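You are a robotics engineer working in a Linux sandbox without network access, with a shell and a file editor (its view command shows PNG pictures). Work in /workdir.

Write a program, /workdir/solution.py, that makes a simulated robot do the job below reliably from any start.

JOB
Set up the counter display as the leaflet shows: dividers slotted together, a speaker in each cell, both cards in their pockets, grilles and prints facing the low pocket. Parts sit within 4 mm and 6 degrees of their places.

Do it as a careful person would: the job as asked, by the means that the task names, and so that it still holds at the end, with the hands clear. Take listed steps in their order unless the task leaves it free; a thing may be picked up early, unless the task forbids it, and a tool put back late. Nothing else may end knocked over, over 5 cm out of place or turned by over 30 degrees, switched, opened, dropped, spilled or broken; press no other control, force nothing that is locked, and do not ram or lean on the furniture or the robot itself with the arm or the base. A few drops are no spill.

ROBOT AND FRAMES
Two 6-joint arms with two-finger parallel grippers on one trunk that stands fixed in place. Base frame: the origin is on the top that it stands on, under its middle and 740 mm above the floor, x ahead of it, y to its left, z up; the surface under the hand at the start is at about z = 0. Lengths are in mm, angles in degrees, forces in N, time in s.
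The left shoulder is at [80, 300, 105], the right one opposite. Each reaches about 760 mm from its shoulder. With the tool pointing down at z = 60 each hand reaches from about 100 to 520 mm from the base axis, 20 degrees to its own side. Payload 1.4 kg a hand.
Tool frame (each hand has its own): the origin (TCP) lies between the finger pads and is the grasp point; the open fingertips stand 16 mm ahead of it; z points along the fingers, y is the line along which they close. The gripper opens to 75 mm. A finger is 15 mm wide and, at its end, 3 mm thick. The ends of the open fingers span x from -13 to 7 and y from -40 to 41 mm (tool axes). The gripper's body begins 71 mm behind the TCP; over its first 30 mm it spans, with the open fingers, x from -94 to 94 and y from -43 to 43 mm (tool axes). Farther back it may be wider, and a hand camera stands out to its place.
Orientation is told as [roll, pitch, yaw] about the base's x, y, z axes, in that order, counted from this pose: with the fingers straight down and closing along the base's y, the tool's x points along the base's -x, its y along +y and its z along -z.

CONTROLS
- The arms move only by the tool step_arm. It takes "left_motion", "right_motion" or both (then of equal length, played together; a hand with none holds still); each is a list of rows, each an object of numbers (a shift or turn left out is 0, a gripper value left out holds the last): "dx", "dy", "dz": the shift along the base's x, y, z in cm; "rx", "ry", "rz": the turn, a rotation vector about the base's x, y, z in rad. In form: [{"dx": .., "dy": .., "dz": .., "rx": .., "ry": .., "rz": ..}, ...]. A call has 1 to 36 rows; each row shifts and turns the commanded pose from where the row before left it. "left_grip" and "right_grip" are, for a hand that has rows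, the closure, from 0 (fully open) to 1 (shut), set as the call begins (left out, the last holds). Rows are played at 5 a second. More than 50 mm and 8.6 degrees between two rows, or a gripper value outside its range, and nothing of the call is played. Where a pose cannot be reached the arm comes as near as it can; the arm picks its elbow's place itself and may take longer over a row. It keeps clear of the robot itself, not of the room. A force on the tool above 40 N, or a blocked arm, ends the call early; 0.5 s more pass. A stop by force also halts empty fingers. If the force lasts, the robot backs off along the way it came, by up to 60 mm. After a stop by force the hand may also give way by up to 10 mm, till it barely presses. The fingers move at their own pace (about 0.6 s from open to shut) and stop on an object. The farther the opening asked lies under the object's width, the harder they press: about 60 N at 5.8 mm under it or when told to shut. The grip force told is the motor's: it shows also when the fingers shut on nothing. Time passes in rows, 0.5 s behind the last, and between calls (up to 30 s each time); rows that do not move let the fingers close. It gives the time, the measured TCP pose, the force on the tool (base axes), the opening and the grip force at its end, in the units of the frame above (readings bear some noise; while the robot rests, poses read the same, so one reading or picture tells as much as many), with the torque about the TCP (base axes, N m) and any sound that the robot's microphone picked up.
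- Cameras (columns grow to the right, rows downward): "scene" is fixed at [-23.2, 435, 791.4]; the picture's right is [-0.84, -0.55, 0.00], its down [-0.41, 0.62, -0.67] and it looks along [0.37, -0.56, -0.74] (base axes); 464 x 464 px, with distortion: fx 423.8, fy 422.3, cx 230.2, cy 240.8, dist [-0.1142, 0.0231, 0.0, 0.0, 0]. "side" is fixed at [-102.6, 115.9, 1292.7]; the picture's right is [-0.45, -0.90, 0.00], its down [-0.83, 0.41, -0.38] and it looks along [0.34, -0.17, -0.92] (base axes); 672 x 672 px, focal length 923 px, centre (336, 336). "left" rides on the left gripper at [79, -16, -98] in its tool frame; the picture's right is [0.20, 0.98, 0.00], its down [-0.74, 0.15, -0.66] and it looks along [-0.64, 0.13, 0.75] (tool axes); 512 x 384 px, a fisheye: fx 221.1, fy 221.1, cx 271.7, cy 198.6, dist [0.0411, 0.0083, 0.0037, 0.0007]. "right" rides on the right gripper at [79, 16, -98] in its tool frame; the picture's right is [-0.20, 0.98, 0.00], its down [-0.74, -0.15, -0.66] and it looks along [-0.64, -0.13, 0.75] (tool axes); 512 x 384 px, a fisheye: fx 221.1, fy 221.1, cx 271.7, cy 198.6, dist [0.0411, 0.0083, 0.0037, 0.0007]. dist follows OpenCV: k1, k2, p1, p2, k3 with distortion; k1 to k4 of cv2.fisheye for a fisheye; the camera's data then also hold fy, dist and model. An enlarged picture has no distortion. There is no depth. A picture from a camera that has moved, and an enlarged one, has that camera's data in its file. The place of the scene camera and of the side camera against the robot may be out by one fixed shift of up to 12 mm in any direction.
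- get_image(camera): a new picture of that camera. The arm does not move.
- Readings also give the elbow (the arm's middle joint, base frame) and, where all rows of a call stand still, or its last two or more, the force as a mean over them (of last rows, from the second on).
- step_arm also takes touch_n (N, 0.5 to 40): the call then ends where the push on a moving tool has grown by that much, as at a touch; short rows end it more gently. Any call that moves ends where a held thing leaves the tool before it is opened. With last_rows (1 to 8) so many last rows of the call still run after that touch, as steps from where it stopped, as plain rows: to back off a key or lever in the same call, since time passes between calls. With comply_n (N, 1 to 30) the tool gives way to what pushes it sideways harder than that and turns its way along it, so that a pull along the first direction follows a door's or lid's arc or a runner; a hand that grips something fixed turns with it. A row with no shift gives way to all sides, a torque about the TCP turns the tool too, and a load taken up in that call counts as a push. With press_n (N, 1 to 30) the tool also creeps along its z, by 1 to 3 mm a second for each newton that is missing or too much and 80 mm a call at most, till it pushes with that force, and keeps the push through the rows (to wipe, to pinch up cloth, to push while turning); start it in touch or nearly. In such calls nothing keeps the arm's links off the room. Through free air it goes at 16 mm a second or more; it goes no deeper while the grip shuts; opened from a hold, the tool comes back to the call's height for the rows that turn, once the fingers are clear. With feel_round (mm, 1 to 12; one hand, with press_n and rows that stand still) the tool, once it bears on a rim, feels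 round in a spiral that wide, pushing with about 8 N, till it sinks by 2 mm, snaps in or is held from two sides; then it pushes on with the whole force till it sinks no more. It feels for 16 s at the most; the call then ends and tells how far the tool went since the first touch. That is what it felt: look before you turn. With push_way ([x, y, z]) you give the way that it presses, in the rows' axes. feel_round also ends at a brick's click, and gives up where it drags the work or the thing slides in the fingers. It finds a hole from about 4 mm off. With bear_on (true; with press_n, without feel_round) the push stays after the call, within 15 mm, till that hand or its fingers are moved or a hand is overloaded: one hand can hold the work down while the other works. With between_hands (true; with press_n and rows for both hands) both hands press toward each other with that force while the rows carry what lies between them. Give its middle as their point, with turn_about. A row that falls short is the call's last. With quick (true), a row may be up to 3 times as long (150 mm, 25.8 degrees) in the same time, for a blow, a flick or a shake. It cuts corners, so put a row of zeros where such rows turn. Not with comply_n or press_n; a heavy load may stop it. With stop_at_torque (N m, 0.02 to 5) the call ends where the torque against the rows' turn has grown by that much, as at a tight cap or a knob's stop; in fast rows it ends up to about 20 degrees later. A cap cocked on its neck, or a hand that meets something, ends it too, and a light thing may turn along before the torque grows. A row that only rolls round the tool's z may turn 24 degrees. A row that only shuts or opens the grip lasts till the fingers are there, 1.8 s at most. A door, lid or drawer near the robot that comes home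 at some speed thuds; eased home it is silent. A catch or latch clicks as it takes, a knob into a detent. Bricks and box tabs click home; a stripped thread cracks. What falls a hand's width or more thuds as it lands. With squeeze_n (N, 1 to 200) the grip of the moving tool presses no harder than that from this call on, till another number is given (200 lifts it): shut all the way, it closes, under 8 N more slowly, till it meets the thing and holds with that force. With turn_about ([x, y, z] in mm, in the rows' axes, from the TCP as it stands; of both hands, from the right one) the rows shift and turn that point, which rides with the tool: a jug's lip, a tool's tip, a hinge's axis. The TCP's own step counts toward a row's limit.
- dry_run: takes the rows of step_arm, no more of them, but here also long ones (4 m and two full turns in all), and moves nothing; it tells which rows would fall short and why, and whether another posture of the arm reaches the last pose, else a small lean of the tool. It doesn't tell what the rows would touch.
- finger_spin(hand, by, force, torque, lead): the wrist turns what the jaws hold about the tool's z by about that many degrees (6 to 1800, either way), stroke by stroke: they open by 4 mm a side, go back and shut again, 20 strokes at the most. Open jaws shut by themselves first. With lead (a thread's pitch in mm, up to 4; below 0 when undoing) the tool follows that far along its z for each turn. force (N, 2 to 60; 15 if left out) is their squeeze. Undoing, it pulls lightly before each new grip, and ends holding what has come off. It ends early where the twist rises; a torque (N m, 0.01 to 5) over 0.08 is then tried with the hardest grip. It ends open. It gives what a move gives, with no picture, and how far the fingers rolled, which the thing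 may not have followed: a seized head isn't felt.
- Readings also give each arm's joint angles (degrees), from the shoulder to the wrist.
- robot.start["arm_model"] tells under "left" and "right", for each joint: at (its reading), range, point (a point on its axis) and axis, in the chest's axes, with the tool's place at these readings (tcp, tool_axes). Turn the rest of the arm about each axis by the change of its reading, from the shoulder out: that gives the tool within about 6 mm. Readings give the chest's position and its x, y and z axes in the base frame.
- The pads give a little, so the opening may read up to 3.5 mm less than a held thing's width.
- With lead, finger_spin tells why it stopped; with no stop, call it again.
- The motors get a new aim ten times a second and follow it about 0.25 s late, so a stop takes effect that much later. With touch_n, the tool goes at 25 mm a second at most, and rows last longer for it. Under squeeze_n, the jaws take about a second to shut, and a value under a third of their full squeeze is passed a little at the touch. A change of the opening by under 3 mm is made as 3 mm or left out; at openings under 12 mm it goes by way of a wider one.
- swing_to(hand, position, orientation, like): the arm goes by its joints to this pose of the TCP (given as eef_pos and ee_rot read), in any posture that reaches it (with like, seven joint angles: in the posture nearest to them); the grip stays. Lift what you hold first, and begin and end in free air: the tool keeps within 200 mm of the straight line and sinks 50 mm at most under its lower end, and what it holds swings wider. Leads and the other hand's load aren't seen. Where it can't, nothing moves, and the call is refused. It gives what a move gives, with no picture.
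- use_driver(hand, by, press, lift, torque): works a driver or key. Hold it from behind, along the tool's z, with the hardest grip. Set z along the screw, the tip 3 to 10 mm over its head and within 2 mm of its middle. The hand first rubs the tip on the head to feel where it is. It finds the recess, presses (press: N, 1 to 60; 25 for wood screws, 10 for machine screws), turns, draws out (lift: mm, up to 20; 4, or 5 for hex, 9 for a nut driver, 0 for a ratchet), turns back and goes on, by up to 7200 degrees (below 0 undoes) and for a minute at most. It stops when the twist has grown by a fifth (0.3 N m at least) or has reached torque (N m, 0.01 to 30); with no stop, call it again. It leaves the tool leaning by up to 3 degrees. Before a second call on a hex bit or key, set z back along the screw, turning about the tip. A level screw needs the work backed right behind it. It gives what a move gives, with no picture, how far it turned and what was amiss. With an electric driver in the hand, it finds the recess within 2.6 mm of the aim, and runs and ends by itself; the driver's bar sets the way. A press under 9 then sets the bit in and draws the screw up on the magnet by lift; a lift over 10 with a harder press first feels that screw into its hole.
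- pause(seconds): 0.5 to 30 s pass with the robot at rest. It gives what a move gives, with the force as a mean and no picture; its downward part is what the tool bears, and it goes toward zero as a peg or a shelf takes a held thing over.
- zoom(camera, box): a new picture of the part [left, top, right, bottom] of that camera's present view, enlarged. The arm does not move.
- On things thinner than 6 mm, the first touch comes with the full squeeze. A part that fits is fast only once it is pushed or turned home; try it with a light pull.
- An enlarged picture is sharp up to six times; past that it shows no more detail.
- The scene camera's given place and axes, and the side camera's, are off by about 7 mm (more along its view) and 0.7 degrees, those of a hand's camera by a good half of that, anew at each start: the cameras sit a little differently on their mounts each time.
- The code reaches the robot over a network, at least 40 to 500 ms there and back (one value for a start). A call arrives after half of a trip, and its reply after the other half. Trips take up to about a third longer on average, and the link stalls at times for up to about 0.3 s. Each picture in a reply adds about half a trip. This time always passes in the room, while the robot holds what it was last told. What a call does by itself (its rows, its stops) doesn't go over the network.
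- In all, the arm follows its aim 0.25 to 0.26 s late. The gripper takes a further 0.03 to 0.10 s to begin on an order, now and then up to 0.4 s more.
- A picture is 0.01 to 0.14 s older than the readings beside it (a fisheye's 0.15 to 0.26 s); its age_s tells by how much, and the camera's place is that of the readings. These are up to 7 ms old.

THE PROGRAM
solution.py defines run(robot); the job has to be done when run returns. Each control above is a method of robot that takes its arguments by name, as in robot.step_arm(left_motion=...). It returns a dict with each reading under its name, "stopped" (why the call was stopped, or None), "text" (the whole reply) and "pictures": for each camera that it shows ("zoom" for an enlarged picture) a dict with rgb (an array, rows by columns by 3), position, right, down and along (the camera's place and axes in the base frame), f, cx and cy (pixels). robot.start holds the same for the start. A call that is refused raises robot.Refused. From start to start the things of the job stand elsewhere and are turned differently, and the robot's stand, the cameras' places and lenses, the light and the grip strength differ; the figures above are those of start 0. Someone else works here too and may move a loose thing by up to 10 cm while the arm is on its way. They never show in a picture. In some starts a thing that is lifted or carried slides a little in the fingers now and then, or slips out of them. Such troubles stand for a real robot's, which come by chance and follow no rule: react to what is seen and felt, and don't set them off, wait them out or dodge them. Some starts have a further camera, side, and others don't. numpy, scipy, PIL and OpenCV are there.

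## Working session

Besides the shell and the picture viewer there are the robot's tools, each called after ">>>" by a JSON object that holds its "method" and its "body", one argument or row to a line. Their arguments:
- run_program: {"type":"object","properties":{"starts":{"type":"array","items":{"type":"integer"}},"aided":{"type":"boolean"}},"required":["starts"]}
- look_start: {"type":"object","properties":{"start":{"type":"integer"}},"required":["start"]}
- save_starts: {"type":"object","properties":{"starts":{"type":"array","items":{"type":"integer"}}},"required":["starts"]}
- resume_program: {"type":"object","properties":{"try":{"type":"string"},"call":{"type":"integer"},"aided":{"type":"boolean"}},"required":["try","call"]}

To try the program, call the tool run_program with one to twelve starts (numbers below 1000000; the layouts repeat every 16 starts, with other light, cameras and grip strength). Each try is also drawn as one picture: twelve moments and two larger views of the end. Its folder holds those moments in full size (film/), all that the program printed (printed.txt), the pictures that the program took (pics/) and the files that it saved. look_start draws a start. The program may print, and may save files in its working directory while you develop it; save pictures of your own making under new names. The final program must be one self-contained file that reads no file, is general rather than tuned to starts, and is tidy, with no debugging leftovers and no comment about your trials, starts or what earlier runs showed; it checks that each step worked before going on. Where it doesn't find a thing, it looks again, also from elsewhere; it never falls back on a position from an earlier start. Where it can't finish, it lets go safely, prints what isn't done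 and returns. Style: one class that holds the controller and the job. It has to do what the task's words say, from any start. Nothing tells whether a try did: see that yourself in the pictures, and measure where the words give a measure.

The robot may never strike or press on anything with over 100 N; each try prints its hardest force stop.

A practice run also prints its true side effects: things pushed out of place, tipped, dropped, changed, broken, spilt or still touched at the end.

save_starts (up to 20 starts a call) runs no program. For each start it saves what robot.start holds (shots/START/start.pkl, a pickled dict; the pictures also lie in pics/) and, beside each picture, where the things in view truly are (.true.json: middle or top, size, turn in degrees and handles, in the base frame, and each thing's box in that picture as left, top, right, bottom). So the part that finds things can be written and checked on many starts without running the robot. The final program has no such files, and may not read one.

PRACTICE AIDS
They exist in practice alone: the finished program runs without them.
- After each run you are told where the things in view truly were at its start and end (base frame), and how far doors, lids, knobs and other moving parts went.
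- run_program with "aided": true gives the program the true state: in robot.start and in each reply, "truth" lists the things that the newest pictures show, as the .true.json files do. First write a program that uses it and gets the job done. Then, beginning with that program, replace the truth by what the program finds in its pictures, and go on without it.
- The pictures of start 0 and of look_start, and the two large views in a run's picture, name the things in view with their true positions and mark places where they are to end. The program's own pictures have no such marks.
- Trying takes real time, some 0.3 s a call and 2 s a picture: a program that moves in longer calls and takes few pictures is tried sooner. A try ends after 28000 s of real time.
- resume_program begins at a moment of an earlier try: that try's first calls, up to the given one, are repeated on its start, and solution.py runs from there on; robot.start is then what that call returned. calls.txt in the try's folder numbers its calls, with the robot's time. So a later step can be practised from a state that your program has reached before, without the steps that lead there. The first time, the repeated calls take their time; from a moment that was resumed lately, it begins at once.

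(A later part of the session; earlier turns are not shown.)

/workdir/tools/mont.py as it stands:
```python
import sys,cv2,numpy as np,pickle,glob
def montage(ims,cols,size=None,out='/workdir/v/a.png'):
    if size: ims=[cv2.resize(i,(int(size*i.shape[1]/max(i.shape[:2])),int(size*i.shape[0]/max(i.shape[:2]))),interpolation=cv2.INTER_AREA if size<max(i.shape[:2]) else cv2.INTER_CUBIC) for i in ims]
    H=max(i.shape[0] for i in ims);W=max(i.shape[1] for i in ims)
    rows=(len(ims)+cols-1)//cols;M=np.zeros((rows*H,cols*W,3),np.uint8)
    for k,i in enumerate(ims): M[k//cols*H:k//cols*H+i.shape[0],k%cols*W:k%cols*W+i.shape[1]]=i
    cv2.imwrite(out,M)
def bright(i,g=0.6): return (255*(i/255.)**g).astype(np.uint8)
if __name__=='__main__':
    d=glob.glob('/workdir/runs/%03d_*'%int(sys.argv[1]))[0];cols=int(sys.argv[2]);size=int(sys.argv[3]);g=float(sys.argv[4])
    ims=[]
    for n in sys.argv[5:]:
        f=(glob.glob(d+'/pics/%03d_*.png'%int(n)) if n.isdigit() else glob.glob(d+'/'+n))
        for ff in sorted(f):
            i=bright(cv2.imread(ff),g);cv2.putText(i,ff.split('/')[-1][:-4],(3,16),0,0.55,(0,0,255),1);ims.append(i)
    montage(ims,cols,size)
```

```bash
cd /workdir; cat src/a_geom.py src/b_shapes.py
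```

```text
"""Sets up the counter display: dividers, speakers and cards go into the tray as the leaflet shows.

The arms' readings are degrees off, and the slots leave half a millimetre a side. So every move is
steered by the cameras: solid models are fitted to the edges in their pictures, and one Kalman
filter keeps the arms' errors and the places of all things. A planner picks grasps that serve both
ends of a move and, where there is none, adds a stop on the table or a pass from hand to hand.

Lengths are in mm and angles in degrees. A pose is a 4 x 4 matrix; most helpers also take stacks.
"""
import itertools
from types import SimpleNamespace as Rec

import cv2
import numpy as np
from scipy.ndimage import gaussian_filter1d
from scipy.spatial import ConvexHull
from scipy.spatial.transform import Rotation

norm = np.linalg.norm


# ---------------------------------------------------------------- poses

EYE = np.eye(4)


def shift(x=0., y=0., z=0.):
    T = np.tile(EYE, np.broadcast(x, y, z).shape + (1, 1))
    T[..., 0, 3], T[..., 1, 3], T[..., 2, 3] = x, y, z
    return T


def turn(axis, angle):
    i, j = {'x': (1, 2), 'y': (2, 0), 'z': (0, 1)}[axis]
    T = np.tile(EYE, np.shape(angle) + (1, 1))
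    T[..., i, i] = T[..., j, j] = np.cos(np.radians(angle))
    T[..., j, i] = np.sin(np.radians(angle))
    T[..., i, j] = -T[..., j, i]
    return T


def frame(x, y, z, origin):
    T = shift(*origin)
    T[:3, :3] = Rotation.from_matrix(np.column_stack([x, y, z])).as_matrix()
    return T


inv = np.linalg.inv


def apply(T, points):
    points = np.asarray(points, float)
    if points.ndim == 1:
        return T[..., :3, :3] @ points + T[..., :3, 3]
    return points @ np.swapaxes(T[..., :3, :3], -1, -2) + T[..., None, :3, 3]


def twist(v):
    """The pose of a shift v[:3] and a rotation vector v[3:]."""
    v = np.array(v, float)
    T = shift(v[..., 0], v[..., 1], v[..., 2])
    T[..., :3, :3] = Rotation.from_rotvec(v[..., 3:], degrees=True).as_matrix()
    return T


def untwist(T):
    return np.concatenate([T[..., :3, 3], Rotation.from_matrix(T[..., :3, :3]).as_rotvec(degrees=True)], -1)


def adjoint(T):
    """Takes a small twist from a frame to the one that it stands in."""
    A = np.zeros((6, 6))
    A[:3, :3] = A[3:, 3:] = T[:3, :3]
    A[:3, 3:] = np.radians(np.cross(T[:3, 3], T[:3, :3].T).T)
    return A


def angle_between(A, B):
    return np.degrees(np.arccos(np.clip(((A[..., :3, :3] * B[..., :3, :3]).sum((-1, -2)) - 1) / 2, -1, 1)))


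# ---------------------------------------------------------------- the arms

SIDE = {'right': 1, 'left': -1}
OTHER = {'left': 'right', 'right': 'left'}
DOWN = np.diag([-1., 1., -1., 1.])
JOINT_MIN = np.array([-148, -88, 2, -88, 15, -118.])
JOINT_MAX = np.array([173, 118, 175, 88, 165, 118.])


def links(hand, q):
    """The frames of the six links and of the tool."""
    s, q = SIDE[hand], np.moveaxis(q, -1, 0)
    steps = (shift(60, -300 * s, 105) @ turn('z', s * q[0]), shift(20) @ turn('y', q[1]),
             shift(z=264) @ turn('y', q[2] - 90), shift(245, 0, 60) @ turn('y', q[3] - 90),
             shift(z=-74) @ turn('x', s * (90 - q[4])), turn('z', -s * q[5]), shift(-44, 0, -166.25) @ DOWN)
    return list(itertools.accumulate(steps, np.matmul))


def fk(hand, q):
    return links(hand, q)[-1]


def ik(hand, T):
    """The joint angles for a tool pose; not numbers where it is too far."""
    s = SIDE[hand]
    x, y, z = np.moveaxis(apply(T, (-44, 0, -166.25)) - (60, -300 * s, 105), -1, 0)
    swing = np.degrees(np.arctan2(y, x))
    M = turn('z', -swing) @ T @ DOWN
    pitch, roll = np.arctan2(M[..., 0, 2], M[..., 2, 2]), -np.arcsin(np.clip(M[..., 1, 2], -1, 1))
    spin = np.arctan2(M[..., 1, 0], M[..., 1, 1])
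    r, z = np.hypot(x, y) - 20 + 74 * np.sin(pitch), z + 74 * np.cos(pitch)
    d, upper, fore = np.hypot(r, z), 264., np.hypot(245, 60)
    with np.errstate(invalid='ignore'):
        shoulder = np.arctan2(r, z) - np.arccos((upper ** 2 + d ** 2 - fore ** 2) / (2 * upper * d))
        elbow = np.pi - np.arccos((upper ** 2 + fore ** 2 - d ** 2) / (2 * upper * fore)) + np.arctan2(60, 245)
    angles = (s * np.radians(swing), shoulder, elbow, pitch - shoulder - elbow + np.pi, np.pi / 2 - s * roll, -s * spin)
    return np.degrees(np.stack(angles, -1))


def joint_room(q):
    """Degrees left to the nearest joint stop, or to the stretched elbow."""
    room = np.minimum(np.minimum(q - JOINT_MIN, JOINT_MAX - q).min(-1), (q[..., 2] - 22) / 2)
    return np.nan_to_num(room, nan=-99)


def looking(hand, bearing, reach, height, tilt, spin=0):
    """A tool pose about the arm's own base; bearing counts towards the other arm, tilt outwards."""
    s = SIDE[hand]
    return shift(60, -300 * s) @ turn('z', s * bearing) @ shift(reach, 0, height) @ turn('y', -tilt) @ turn('z', s * spin) @ DOWN


# ---------------------------------------------------------------- solid models

def solid(points, paint):
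    """A convex solid with its planes, edges and triangles."""
    points = np.array(points, float)
    hull = ConvexHull(points)
    normals = hull.equations[:, :3]
    edges = [(*points[np.delete(hull.simplices[i], k)], normals[i], normals[j])
             for i, row in enumerate(hull.neighbors) for k, j in enumerate(row)
             if i < j and normals[i] @ normals[j] < .9995]
    planes = np.unique(hull.equations.round(5), axis=0)
    return Rec(points=points, paint=paint, normals=planes[:, :3], offsets=-planes[:, 3], edges=edges,
               triangles=points[hull.simplices], facing=normals, lo=points.min(0), hi=points.max(0))


def box(x, y, z, paint):
    return solid(list(itertools.product(x, y, z)), paint)


def rounded(x, y, z, radius, paint):
    a, b = np.radians(np.meshgrid([0, 30, 60, 90], [0, 30, 60, 90])).reshape(2, -1)
    octant = np.unique(np.round([np.cos(a) * np.cos(b), np.sin(a) * np.cos(b), np.sin(b)], 6).T, axis=0)
    corners = zip(itertools.product(x, y, z), itertools.product((-1, 1), repeat=3))
    return solid(np.vstack([np.array(c) + (octant - 1) * radius * s for c, s in corners]), paint)


def buried(solids, points):
    return np.any([(points @ s.normals.T <= s.offsets).all(1) for s in solids], 0)


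def spots_on(solids, paint, count=40):
    """Points strewn over the open faces of one paint, with their normals."""
    rng = np.random.default_rng(0)
    triangles, facing = (np.vstack([getattr(s, k) for s in solids if s.paint == paint]) for k in ('triangles', 'facing'))
    area = norm(np.cross(triangles[:, 1] - triangles[:, 0], triangles[:, 2] - triangles[:, 0]), axis=1)
    i = rng.choice(len(area), 20 * count, p=area / area.sum())
    points = np.einsum('nk,nki->ni', rng.dirichlet([1, 1, 1], len(i)), triangles[i])
    free = ~np.any([buried(solids, points + d * facing[i]) for d in (.05, 3, 6)], 0)
    return points[free][:count], facing[i][free][:count]


def shape(solids, step=2.5, blocks=None):
    """Solids that move as one, with points along their edges and boxes to keep clear of.

    The first solid's paint is the one to look out for.
    """
    rows = []
    for part in solids:
        for a, b, n1, n2 in part.edges:
            length = norm(b - a)
            count = int(length / step + .6)
            rows += [(a + (b - a) * (k + .5) / count, (b - a) / length, n1, n2) for k in range(count)]
    points, along, n1, n2 = np.array(rows).transpose(1, 0, 2)
    one, two, out = (buried(solids, points + .04 * (a * n1 + b * n2)) for a, b in ((1, -1), (-1, 1), (1, 1)))
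    blocks = np.array(blocks or [(s.lo, s.hi) for s in solids], float)
    paints = list(dict.fromkeys(s.paint for s in solids))
    return Rec(solids=solids, points=points[~out], along=along[~out], n1=n1[~out], n2=n2[~out], seam=(one != two)[~out],
               spots={p: spots_on(solids, p, 80 if p == paints[0] else 30) for p in paints},
               blocks=blocks, lo=blocks[:, 0].min(0), hi=blocks[:, 1].max(0))


def cast(bodies, rays, up):
    """Distance and shaded paint of what unit rays from the origin hit; bodies are (shape, pose)."""
    near, colour = np.full(len(rays), np.inf), np.full((len(rays), 3), np.nan)
    for model, T in bodies:
        origin, local = inv(T)[:3, 3], rays @ T[:3, :3]
        for part in model.solids:
            middle, radius = (part.lo + part.hi) / 2 - origin, norm(part.hi - part.lo) / 2
            i = np.flatnonzero(local @ middle > (np.sqrt(middle @ middle - radius ** 2) if norm(middle) > radius else -np.inf))
            if len(i):
                slope = part.normals @ local[i].T + 1e-12
                t = (part.offsets - part.normals @ origin)[:, None] / slope
                enters = np.where(slope < 0, t, -np.inf)
                enter = enters.max(0)
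                hit = (enter < np.where(slope > 0, t, np.inf).min(0)) & (enter > 0) & (enter < near[i])
                light = .55 + .45 * np.maximum(part.normals[enters[:, hit].argmax(0)] @ (up @ T[:3, :3]), 0)
                near[i[hit]], colour[i[hit]] = enter[hit], light[:, None] * part.paint
    return near, colour


def distance_to(model, points):
    """Signed distance of points to the model's blocks."""
    gap = np.maximum(model.blocks[:, 0] - points[..., None, :], points[..., None, :] - model.blocks[:, 1])
    return (norm(np.maximum(gap, 0), axis=-1) + np.minimum(gap.max(-1), 0)).min(-1)


# ---------------------------------------------------------------- the things of the job

NAVY, WHITE, GREY, SLATE, BLACK = (36, 54, 80), (205, 203, 194), (80, 79, 75), (62, 64, 66), (52, 55, 57)
BROWN, ORANGE, GOLD, AMBER = (175, 135, 90), (215, 92, 14), (175, 145, 35), (215, 115, 45)
PAINTS = {'red': (175, 45, 38), 'yellow': (205, 160, 20), 'blue': (40, 80, 160)}
UNKNOWN = (np.nan,) * 3
FLOOR = 4.


def tray_shape():
    """Its front, with the low pocket, is at -y. So are the grilles and the prints of the other things."""
    parts = [box((-113.5, 113.5), (-61.1, -58.1), (4, 30), NAVY), box((-113.5, 113.5), (58.1, 61.1), (4, 42), NAVY),
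             box((-113.5, 113.5), (-61.1, 61.1), (0, 4), WHITE)]
    for s in (-1, 1):
        parts.append(box((s * 110.6, s * 113.5), (-58.1, 58.1), (4, 30), NAVY))
        parts += [box((s * 106.15, s * 110.6), (t * 2.1, t * 58.1), (4, 30), NAVY) for t in (-1, 1)]
    for t, half, top in ((1, 101.7, 42), (-1, 46.7, 18)):
        parts.append(box((-half - 3, half + 3), (t * 65.25, t * 68.25), (0, top), NAVY))
        parts.append(box((-half, half), (t * 61.1, t * 65.25), (0, 4), NAVY))
        parts += [box((s * half, s * (half + 3)), (t * 61.1, t * 65.25), (0, top), NAVY) for s in (-1, 1)]
    return shape(parts)


def divider_shape(half, slots, upwards, paint):
    """A strip with slots through half of its height; their mouths are chamfered."""
    outlines = [[(-half, 0), (half, 0), (-half, 15), (half, 15)]]
    for a, b in zip((-half,) + slots, slots + (half,)):
        outlines.append([(x + s * (abs(x) < half) * d, z) for x, s in ((a, 1), (b, -1)) for d, z in ((1.9, 15), (1.9, 26), (3.8, 30))])
    return shape([solid([(x, y, z if upwards else 30 - z) for x, z in o for y in (-1.5, 1.5)], paint) for o in outlines],
                 2., [((-half, -1.5, 0), (half, 1.5, 30))])


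def card_shape(half, bands):
    """A white card, printed on its front in bands of (bottom, top, paint)."""
    top = max(b[1] for b in bands)
    prints = [box((-half, half), (-1.5, -1.4), (lo, hi), paint) for lo, hi, paint in bands]
    return shape(prints + [box((-half, half), (-1.4, 1.5), (0, top), WHITE)], 2., [((-half, -1.5, 0), (half, 1.5, top))])


def speaker_shape(paint):
    knob = [(-9.25 + 10.2 * np.cos(a), 10.2 * np.sin(a), z) for a in np.radians(np.arange(0, 360, 22.5)) for z in (56.9, 67)]
    return shape([rounded((-33, 33), (-26, 27), (2.1, 56.9), 4.6, paint), solid(knob, SLATE),
                  box((7.9, 18.9), (-5, 5.9), (56.9, 58.6), AMBER), box((-29, 29), (-27, -26), (6.85, 52.9), BLACK)],
                 2., [((-33, -27, 0), (33, 27, 56.9)), ((-19.5, -10.2, 56.9), (19, 10.2, 67))])


def rack_shape():
    parts = [box((-131.8, 131.8), (-60, 60), (0, 6), SLATE)]
    for y, top in ((-48, 17.7), (-16, 17.7), (16, 17.7), (48, 39.6)):
        parts += [box((x - 7.8, x + 7.8), (y + s * 1.95, y + s * 7.8), (6, top), SLATE) for x in (-95, -35, 35, 95) for s in (-1, 1)]
    return shape(parts, 3.)


def leaflet_shape():
    """Its block also covers the leaflets of the places to its right."""
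    patches = [box((x, x + 36), (-.1, 0), (13, 72), PAINTS[c]) for x, c in ((82, 'yellow'), (46, 'red'), (118, 'blue'))]
    return shape(patches + [box((-210, 210), (0, 2), (0, 301), WHITE)], 4., [((-215, -3, -100), (900, 200, 310))])


def joined(bodies):
    return shape([solid(apply(T, s.points), s.paint) for model, T in bodies for s in model.solids], 3.)


# ---------------------------------------------------------------- the robot's own shape

TIP = 14.5
FINGER = np.array([(TIP, -6.5, 5.2, 0, 3), (-13.4, -30.5, 6.1, .9, 7.6), (-47.1, -59.7, 5.7, 2.9, 22.3), (-62, -94, 5.7, 4, 26)])
PALM = shape([box((-96, 8), (-66, 66), (-90, -54), UNKNOWN), box((-94, -10), (-34, 34), (-200, -90), UNKNOWN)], 50.)
LIMBS = {1: shape([box((-40, 40), (-45, 45), (-40, 300), UNKNOWN)], 50.),
         2: shape([box((-40, 280), (-42, 42), (-30, 100), UNKNOWN)], 50.),
         3: shape([box((-35, 102), (-42, 42), (-110, 35), UNKNOWN)], 50.)}
TRUNK = shape([box((-60, 60), (-60, 60), (0, 45), UNKNOWN), box((-45, 40), (-40, 40), (0, 700), UNKNOWN)]
              + [box((15, 108), (y - w, y + w), (0, top), UNKNOWN) for y in (-300, 300) for w, top in ((100, 20), (52, 145))], 50.)


def fingers_shape(opening):
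    """FINGER lists sections across a finger: z, its back and front in x, its inner and outer face in y."""
    parts = []
    for s in (-1, 1):
        rings = [[(x, s * (opening / 2 + y), z) for x in (back, front) for y in (inner, outer)]
                 for z, back, front, inner, outer in FINGER]
        parts += [solid(a + b, GREY) for a, b in zip(rings, rings[1:])]
    return shape(parts, 2.)


def finger_balls(opening):
    """Balls (x, y, z, radius) that fill the fingers, in the tool frame."""
    balls = []
    for z, count in ((13, 3), (9, 3), (5, 4), (0, 4), (-6, 4), (-13, 5), (-22, 5), (-33, 4), (-45, 4), (-56, 5)):
        back, front, inner, outer = (np.interp(-z, -FINGER[:, 0], FINGER[:, k]) for k in range(1, 5))
        r = (outer - inner) / 2
        balls += [(x, s * (opening / 2 + inner + r), z, r + max(0, -z) / 15)
                  for x in np.linspace(back + r, front - r, count) for s in (-1, 1)]
    return np.array(balls)


def palm_balls(hand):
    """Balls around the gripper's body and its camera, with room to spare."""
    plate = [(x, y, -75, 19) for x in (-84, -57, -30, -4) for y in (-33, -11, 11, 33)]
    camera = [(85, 16 * SIDE[hand], -106, 24)] + [(x, x / 5 * SIDE[hand], -122 + x / 6, 13) for x in (5, 25, 45)]
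    return np.array(plate + camera + [(-44, 0, z, 38) for z in (-105, -135, -165)] + [(-80, 0, -100, 24)], float)


LIMB_BALLS = {1: np.array([(0, 0, z, 45) for z in (150, 210, 264)], float),
              2: np.array([(x, 0, 60, 42) for x in (50, 100, 150, 200, 245)], float),
              3: np.array([(45, 0, -30, 42), (70, 0, -74, 44)], float)}
```

```bash
cd /workdir; cat src/c_vision.py dev/lib.py dev/an2.py dev/base.py
```

```text
# ---------------------------------------------------------------- pictures

def make_view(picture):
    return Rec(image=np.asarray(picture['rgb'], np.float32), dist=picture.get('dist'), fisheye=picture.get('model') == 'fisheye',
               pose=frame(picture['right'], picture['down'], picture['along'], picture['position']),
               f=np.array([picture['f'], picture.get('fy', picture['f'])]), centre=np.array([picture['cx'], picture['cy']]) - .5)


def distortion(view, t):
    terms = () if view.dist is None else view.dist if view.fisheye else view.dist[:2]
    return 1 + sum(k * t ** (2 * i + 2) for i, k in enumerate(terms))


def project(view, points):
    """Pixels of points in the camera's frame."""
    r = np.hypot(points[..., 0], points[..., 1]) + 1e-9
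    t = np.arctan2(r, points[..., 2]) if view.fisheye else r / np.maximum(points[..., 2], r / 5)
    return points[..., :2] * (t * distortion(view, t) / r)[..., None] * view.f + view.centre


def rays_of(view, pixels):
    m = (np.asarray(pixels, float) - view.centre) / view.f
    r = t = norm(m, axis=-1) + 1e-9
    for _ in range(8):
        t = r / distortion(view, t)
    t = t if view.fisheye else np.arctan(t)
    return np.concatenate([m * (np.sin(t) / r)[..., None], np.cos(t)[..., None]], -1)


def in_view(view, points, pixels):
    return ((points[..., 2] > .42 * norm(points, axis=-1)) & (pixels > 3).all(-1)
            & (pixels < np.array(view.image.shape[1::-1]) - 4).all(-1))


def sample(image, pixels):
    return cv2.remap(image, np.float32(pixels), None, cv2.INTER_LINEAR, borderMode=cv2.BORDER_REPLICATE)


def likeness(seen, paint):
    """From 0 to 1: how well seen colours go with a paint, in any shade and under a mild colour cast."""
    a, b = np.log(seen + 12.), np.log(np.asarray(paint) + 12.)
    light = a.mean(-1) - b.mean(-1)
    a, b = a - a.mean(-1, keepdims=True), b - b.mean(-1, keepdims=True)
    depth = norm(b, axis=-1)
    along = (a * b).sum(-1) / (depth + 1e-6) - depth
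    across = np.maximum(((a - b) ** 2).sum(-1) - along ** 2, 0)
    return np.exp(-.5 * ((light / .55) ** 2 + (along / (.13 + .3 * depth)) ** 2 + across / (.12 + .06 * depth) ** 2))


def paint_judge(view, model, others):
    """A function that tells, from 0 to 1, how well the picture shows the model's paints at poses in the camera's frame."""
    pixels = np.stack(np.meshgrid(*(np.arange(0, n, 4) for n in view.image.shape[1::-1])), -1)
    depth = cast(others, rays_of(view, pixels.reshape(-1, 2)), view.up)[0].reshape(pixels.shape[:2])
    depth = cv2.erode(np.float32(np.minimum(depth, 1e4)), np.ones((3, 3)))
    maps = {paint: np.float32(likeness(view.image, .8 * np.array(paint))) for paint in model.spots}

    def judge(poses, blur):
        total = weight = seen = facing = 0
        for paint, (spots, normals) in model.spots.items():
            points = apply(poses, spots)
            reach, pixels = norm(points, axis=-1), project(view, points)
            front = np.maximum(-((normals @ poses[:, :3, :3].swapaxes(1, 2)) * points).sum(-1) / reach, 0)
            shown = front * in_view(view, points, pixels) * (sample(depth, pixels / 4) > reach - 15)
            match = (shown * sample(cv2.GaussianBlur(maps[paint], (0, 0), blur), pixels)).sum(1) / (shown.sum(1) + 1e-6)
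            w = np.minimum(shown.sum(1), len(spots) / 10)
            total, weight, seen, facing = total + w * np.log(match + .03), weight + w, seen + shown.sum(1), facing + front.sum(1)
        return np.exp(total / (weight + 1e-6)) * np.clip(2.5 * seen / facing - .6, 0, 1)

    return judge, maps[next(iter(maps))] * (depth > 5000).repeat(4, 0).repeat(4, 1)[:len(view.image), :view.image.shape[1]]


def search(view, camera, model, rests, others, allowed):
    """The likeliest world poses of a model, as (score, pose), that lies in one of its rests at any place and turn."""
    rng, count = np.random.default_rng(0), 5000
    judge, marks = paint_judge(view, model, others)
    rows, columns = np.nonzero(marks > .35)
    if len(rows) < 30:
        return []
    spots = next(iter(model.spots.values()))[0]
    i = rng.integers(len(rows), size=4 * count)
    rays = rays_of(view, np.c_[columns[i], rows[i]]) @ camera[:3, :3].T
    poses = turn('z', rng.uniform(0, 360, len(i))) @ rests[rng.integers(len(rests), size=len(i))]
    spot = np.einsum('nij,nj->ni', poses[:, :3, :3], spots[rng.integers(len(spots), size=len(i))]) + poses[:, :3, 3]
    poses[:, :3, 3] += camera[:3, 3] + rays * ((spot[:, 2] - camera[2, 3]) / np.minimum(rays[:, 2], -.01))[:, None] - spot
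    poses = poses[(rays[:, 2] < -.1) & allowed(poses)][:count]
    if not len(poses):
        return []
    back, size = inv(camera), norm(model.points, axis=1).max()
    for keep, mm, blur in ((80, 9, 2.5), (50, 6, 1.5), (30, 3, 1.), (20, 1.5, .7)):
        poses = poses[np.argsort(-judge(back @ poses, blur))[:keep]]
        steps = rng.normal(0, mm, (3, len(poses), 20)) * (np.arange(20) > 0)
        trials = turn('z', np.degrees(steps[2] / size)) @ poses[:, None]
        trials[..., :3, 3] = poses[:, None, :3, 3] + np.stack([steps[0], steps[1], 0 * steps[0]], -1)
        scores = judge(back @ trials.reshape(-1, 4, 4), blur).reshape(-1, 20)
        poses, scores = trials[np.arange(len(poses)), scores.argmax(1)], scores.max(1)
    found = []
    for k in np.argsort(-scores):
        if all(norm(T[:3, 3] - poses[k, :3, 3]) > 25 or angle_between(T, poses[k]) > 25 for _, T in found):
            found.append((scores[k], poses[k]))
    return found


def outline(view, model, T, others):
    """The model's edge points that the view should show, with the paints on their two sides."""
    points = apply(T, model.points)
    front1, front2 = (((n @ T[:3, :3].T) * points).sum(1) < 0 for n in (model.n1, model.n2))
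    sharp = (model.n1 * model.n2).sum(1) < .75
    i = np.flatnonzero(((front1 != front2) | (front1 & sharp)) & in_view(view, points, project(view, points)))
    reach = norm(points[i], axis=1)
    rays = points[i] / reach[:, None]
    side = np.cross(model.along[i] @ T[:3, :3].T, rays)
    slant = norm(side, axis=1)
    side *= (.15 / reach / (slant + 1e-9))[:, None]
    near, paints = cast([(model, T)] + others, np.vstack([rays, rays + side, rays - side]), view.up)
    near, (_, paint_a, paint_b) = near.reshape(3, -1), paints.reshape(3, -1, 3)
    step = np.abs(np.log(paint_a + 12) - np.log(paint_b + 12)).max(1)
    strong = ~(step < .45)
    keep = (slant > .12) & (near[0] > reach - .3) & (near[1:].min(0) > reach - 3) & (near[1:].min(0) < reach + 5) & ~(model.seam[i] & ~strong)
    i, rays, side = i[keep], rays[keep], side[keep]
    pixels = project(view, rays)
    tangent = project(view, points[i] + .1 * model.along[i] @ T[:3, :3].T) - pixels
    normal = tangent[:, ::-1] * (1, -1) / norm(tangent, axis=1)[:, None]
    normal *= np.sign(((project(view, rays + side) - pixels) * normal).sum(1))[:, None]
    return Rec(points=model.points[i], pixels=pixels, normal=normal, strong=strong[keep],
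               paints=(paint_a[keep], paint_b[keep]), scale=view.f[0] / reach[keep] / rays[:, 2] ** (not view.fisheye))


def slopes(view, edge, T):
    """How far each edge point moves along its normal, in pixels, for a twist of the model."""
    points = apply(T, edge.points)
    pixels = project(view, points)
    G = np.stack([((project(view, points + .01 * e) - pixels) * edge.normal).sum(1) * 100 for e in T[:3, :3].T], 1)
    return np.hstack([G, np.radians(np.cross(edge.points, G))])


def candidates(view, edge, reach, count=5):
    """For each edge point the best steps in the picture along its normal: their offsets and their merits."""
    step = .5 if reach < 12 else 1.
    s = np.arange(-int(reach) - 4, int(reach) + 4.1, step)
    line = edge.pixels[:, None] + edge.normal[:, None] * s[:, None]
    tangent = edge.normal[:, None, ::-1] * (1, -1)
    profile = sum(sample(view.image, line + tangent * k) for k in (-2, -.7, .7, 2)) / 4
    rise = norm(gaussian_filter1d(profile, .8 / step, axis=1, order=1), axis=2) / step
    middle = rise[:, 1:-1]
    rows, k = np.nonzero((middle >= rise[:, :-2]) & (middle > rise[:, 2:]) & (middle > 1.5) & (np.abs(s[1:-1]) <= reach))
    k += 1
    gap = int(2 / step)
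    seen = profile[rows, k + gap], profile[rows, k - gap]
    merit = rise[rows, k] / (rise[rows, k] + 2 + .04 * profile[rows, k].mean(1))
    for colour, paint, other in zip(seen, edge.paints, edge.paints[::-1]):
        merit *= .03 + np.where(np.isnan(paint[rows, 0]), 1 - .7 * likeness(colour, other[rows]), likeness(colour, paint[rows]))
    low, top, high = (rise[rows, k + j] for j in (-1, 0, 1))
    offsets, merits = np.zeros((2,) + rise.shape)
    offsets[rows, k], merits[rows, k] = s[k] + step * .5 * (low - high) / (low - 2 * top + high), np.nan_to_num(merit)
    best = np.argsort(-merits, axis=1)[:, :count]
    return np.take_along_axis(offsets, best, 1), np.take_along_axis(merits, best, 1)


def fit(view, model, prior, spread, others, start=None):
    """The model's pose in the camera's frame, from a prior pose with the covariance `spread` of its twist.

    It looks for edges up to some 15 mm from `start`. It gives the pose, what the edges tell about
    a twist of it (information and gradient) and the share of edges found; None if too few should show.
    """
    T, stiff, rng = prior if start is None else start, inv(spread), np.random.default_rng(0)
    for turn_number in range(6):
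        edge = outline(view, model, T, others)
        if edge.strong.sum() < 20:
            return None
        J = slopes(view, edge, T)
        if turn_number == 0:
            cloud = inv(stiff + J.T @ J / (2 + 3 * edge.scale.mean()) ** 2 / len(J) + np.diag([0, 0, 0, 1, 1, 1]) / 8 ** 2)
        wobble = np.sqrt(np.percentile(((J @ cloud) * J).sum(1), 90))
        last = wobble < 1.2 or turn_number == 5
        offsets, merits = candidates(view, edge, np.clip(3 * wobble, 3, 70))
        merits *= np.where(edge.strong, 1, .5)[:, None]
        pull = untwist(inv(prior) @ T)
        use = np.arange(0, len(J), 1 if last else 1 + len(J) // 400)
        tries = np.zeros((1, 6)) if last else np.vstack([np.zeros(6), rng.normal(size=(23, 6)) @ np.linalg.cholesky(cloud).T])
        blurs = [1.5, 1., .8, .6, .6] if last else np.repeat(np.geomspace(max(wobble / 1.5, 1.5), max(wobble / 10, .8), 5), 3)
        for blur in blurs:
            miss = offsets[use] - (tries @ J[use].T)[..., None]
            near = merits[use] * np.exp(-.5 * (miss / blur) ** 2)
            total = near.sum(2) + .03
            weight = min(1, 150 / len(use)) / (blur ** 2 + (.08 * edge.scale[use]) ** 2)
            info = (J[use].T * (weight * near.sum(2) / total)[:, None]) @ J[use]
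            slope = (weight * (near * miss).sum(2) / total) @ J[use]
            score = np.log(total).sum(1) * min(1, 150 / len(use)) - .5 * (((tries + pull) @ stiff) * (tries + pull)).sum(1)
            steps = np.linalg.solve(info + stiff, (slope - (tries + pull) @ stiff)[..., None])[..., 0]
            tries += steps
        T = T @ twist(tries[score.argmax()])
        if last:
            found = (merits * (np.abs(miss[0]) < .8 + .15 * edge.scale[:, None])).max(1) > .06
            return Rec(pose=T, info=info[0], slope=slope[0] - info[0] @ steps[0], share=found[edge.strong].mean(),
                       count=int(edge.strong.sum()))
        cloud = cloud * max(.05 if wobble > 4 else 0, (.9 / wobble) ** 2)


import sys,pickle,glob,time
sys.path.insert(0,'/workdir/tools')
for _f in sorted(glob.glob('/workdir/src/[a-c]_*.py')): exec(compile(open(_f).read(),_f,'exec'))
from mont import montage,bright
np.set_printoptions(precision=2,suppress=True,linewidth=170)
def read_pose(r,h):
    T=shift(*r[h+'_eef_pos']);T[:3,:3]=Rotation.from_euler('xyz',r[h+'_ee_rot'],degrees=True).as_matrix();return T@DOWN
def spread_at(mm,deg,T=np.eye(4)):
    A=adjoint(T);return A@np.diag(np.r_[np.ones(3)*mm,np.ones(3)*deg]**2)@A.T
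def overlay(v,model,T,others=(),k=2,im=None,col=(0,0,255),rad=20):
    e=outline(v,model,T,list(others))
    if im is None: im=cv2.resize(bright(v.image[:,:,::-1],.6),None,fx=k,fy=k,interpolation=cv2.INTER_CUBIC)
    for p,s in zip(e.pixels,e.strong): cv2.circle(im,tuple((((p+.5)*k-.5)*16).astype(int)),rad,col if s else (255,255,0),-1,cv2.LINE_AA,4)
    return im
def loadlog(n):
    st,log=pickle.load(open(glob.glob('/workdir/runs/%03d_*/log.pkl'%n)[0],'rb'));out=[];last=st
    for tag,r,cmd,p in log:
        if 'left_eef_pos' in r: last=r
        for q in p.values(): v=make_view(q);v.up=v.pose[2,:3];out.append(Rec(tag=tag,r=last,cmd=cmd,v=v))
    return out
def plots(panels,W=1500,H=170,out='/workdir/v/a.png'):
    ims=[]
    for P in panels:
        im=np.full((H,W,3),255,np.uint8);lo=min(np.min(y) for y in P);hi=max(np.max(y) for y in P)+1e-6
        st=10**np.floor(np.log10((hi-lo)/2));st*=5 if (hi-lo)/st>12 else 1
        Y=lambda y:(H-8-(np.asarray(y)-lo)/(hi-lo)*(H-16))
        for g in np.arange(np.ceil(lo/st)*st,hi,st): cv2.line(im,(0,int(Y(g))),(W,int(Y(g))),(215,215,215));cv2.putText(im,'%g'%round(g,4),(0,int(Y(g))),0,.4,(0,0,0))
        for y,c in zip(P,[(0,0,0),(255,0,0),(0,0,255),(0,160,0),(200,0,200)]):
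            p=np.c_[np.linspace(35,W-5,len(y)),Y(y)].astype(np.int32);cv2.polylines(im,[p],False,c,1,cv2.LINE_AA)
            for a in p: cv2.circle(im,tuple(int(b) for b in a),2,c,-1)
        im[-1]=0;ims.append(im)
    cv2.imwrite(out,np.vstack(ims))
exec(open('/workdir/dev/lib.py').read())
W=shift(228,28,0)@turn('z',173);S=tray_shape();H=fingers_shape(75);out=[];ims=[];cols={}
for o in loadlog(6):
    if o.tag.startswith('zoom') and o.tag.endswith(' tray'):
        h=o.tag.split()[1];v=o.v;Tr=read_pose(o.r,h);X=inv(v.pose)@Tr;t=time.time();oth=[(H,X),(PALM,X)]
        c=search(v,v.pose,S,EYE[None],oth,lambda P:np.ones(len(P),bool));t1=time.time();best=None
        for sc,T in c[:3]:
            f=fit(v,S,inv(v.pose)@T,spread_at(12,2.5,inv(T)@Tr)+np.diag([100,100,0,0,0,30.])**2,oth)
            if f and (best is None or f.share>best[0].share): best=f,sc,T
        if not best: print(h[0],'none');continue
        f,sc,T=best;C=W@inv(f.pose);out.append((h,ik(h,Tr),ik(h,o.cmd[h]),Tr,v.pose,C,1-f.share,f.count));ims.append(overlay(v,S,f.pose,oth))
        print(h[0],f.count,'%.2f sc %.2f ang %.0f %.1f+%.1fs'%(f.share,sc,angle_between(T,W),t1-t,time.time()-t1),end=' | ')
        px=np.stack(np.meshgrid(np.arange(4,500,3),np.arange(4,500,3)),-1).reshape(-1,2);_,c=cast([(S,f.pose)]+oth,rays_of(v,px),v.up);s=v.image[px[:,1],px[:,0]];c=np.round(c/8)*8
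        for u in np.unique(c[~np.isnan(c[:,0])],axis=0): cols.setdefault(tuple(u.astype(int).tolist()),[]).append(s[(c==u).all(1)])
print();[print(k,len(np.vstack(c)),np.percentile(np.vstack(c),[15,50,85],axis=0).astype(int).tolist()) for k,c in cols.items() if len(np.vstack(c))>1500]
pickle.dump(out,open('/workdir/v/arm3.pkl','wb'));montage(ims,8,250)
import numpy as np, cv2, pickle, time
from scipy.spatial.transform import Rotation as Rot
np.set_printoptions(precision=2,suppress=True,linewidth=170)
DOWN=np.diag([-1.,1.,-1.])
SIGN={'left':-1,'right':1}
def rot(axis,deg):
    v=np.zeros(3); v['xyz'.index(axis)]=np.radians(deg); return Rot.from_rotvec(v).as_matrix()
def pose(p=(0,0,0),R=None):
    T=np.eye(4); T[:3,3]=p
    if R is not None: T[:3,:3]=R
    return T
def inv(T):
    return pose(-T[:3,:3].T@T[:3,3],T[:3,:3].T)
def rv(R): return Rot.from_matrix(R[:3,:3]).as_rotvec()
def tool(p,yaw=0,tilt=0,roll=0):
    return pose(p,rot('z',yaw)@rot('y',-tilt)@rot('x',roll)@DOWN)
def read_pose(r,h):
    return pose(r[h+'_eef_pos'],Rot.from_euler('xyz',r[h+'_ee_rot'],degrees=True).as_matrix()@DOWN)
def fk(h,q):
    s=SIGN[h]
    T=pose((60,-300*s,105),rot('z',s*q[0]))@pose((20,0,0),rot('y',q[1]))@pose((0,0,264),rot('y',q[2]-90))@pose((245,0,60),rot('y',q[3]-90))
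    T=T@pose((0,0,-74),rot('x',-s*(q[4]-90)))@pose((0,0,0),rot('z',-s*q[5]))@pose((-44,0,-166.25),DOWN)
    return T
def ik(h,T):
    s=SIGN[h]
    W=T[:3,3]+T[:3,:3]@[-44,0,-166.25]-[60,-300*s,105]
    a=np.degrees(np.arctan2(W[1],W[0]))
    M=rot('z',-a)@T[:3,:3]@DOWN
    pitch=np.degrees(np.arctan2(M[0,2],M[2,2])); roll=-np.degrees(np.arcsin(np.clip(M[1,2],-1,1))); spin=np.degrees(np.arctan2(M[1,0],M[1,1]))
    r=np.hypot(W[0],W[1])-20+74*np.sin(np.radians(pitch)); z=W[2]+74*np.cos(np.radians(pitch))
    d=np.hypot(r,z); L1,L2=264.,np.hypot(245,60)
    if d>=L1+L2 or d<=abs(L1-L2): return None
    q2=np.degrees(np.arctan2(r,z)-np.arccos((L1*L1+d*d-L2*L2)/(2*L1*d)))
    q3=180-np.degrees(np.arccos((L1*L1+L2*L2-d*d)/(2*L1*L2)))+np.degrees(np.arctan2(60,245))
    q4=pitch-q2-q3+180
    return np.array([s*a,q2,q3,q4,90-s*roll,-s*spin])
LO=np.array([-148,-88,2,-88,2,-118.]);HI=np.array([173,118,175,88,178,118.])
def margin(h,T):
    q=ik(h,T)
    return -99 if q is None else min((q-LO).min(),(HI-q).min())
def joints(r,h): return np.array(r[h+'_joint angles'])[[0,1,3,4,5,6]]
```

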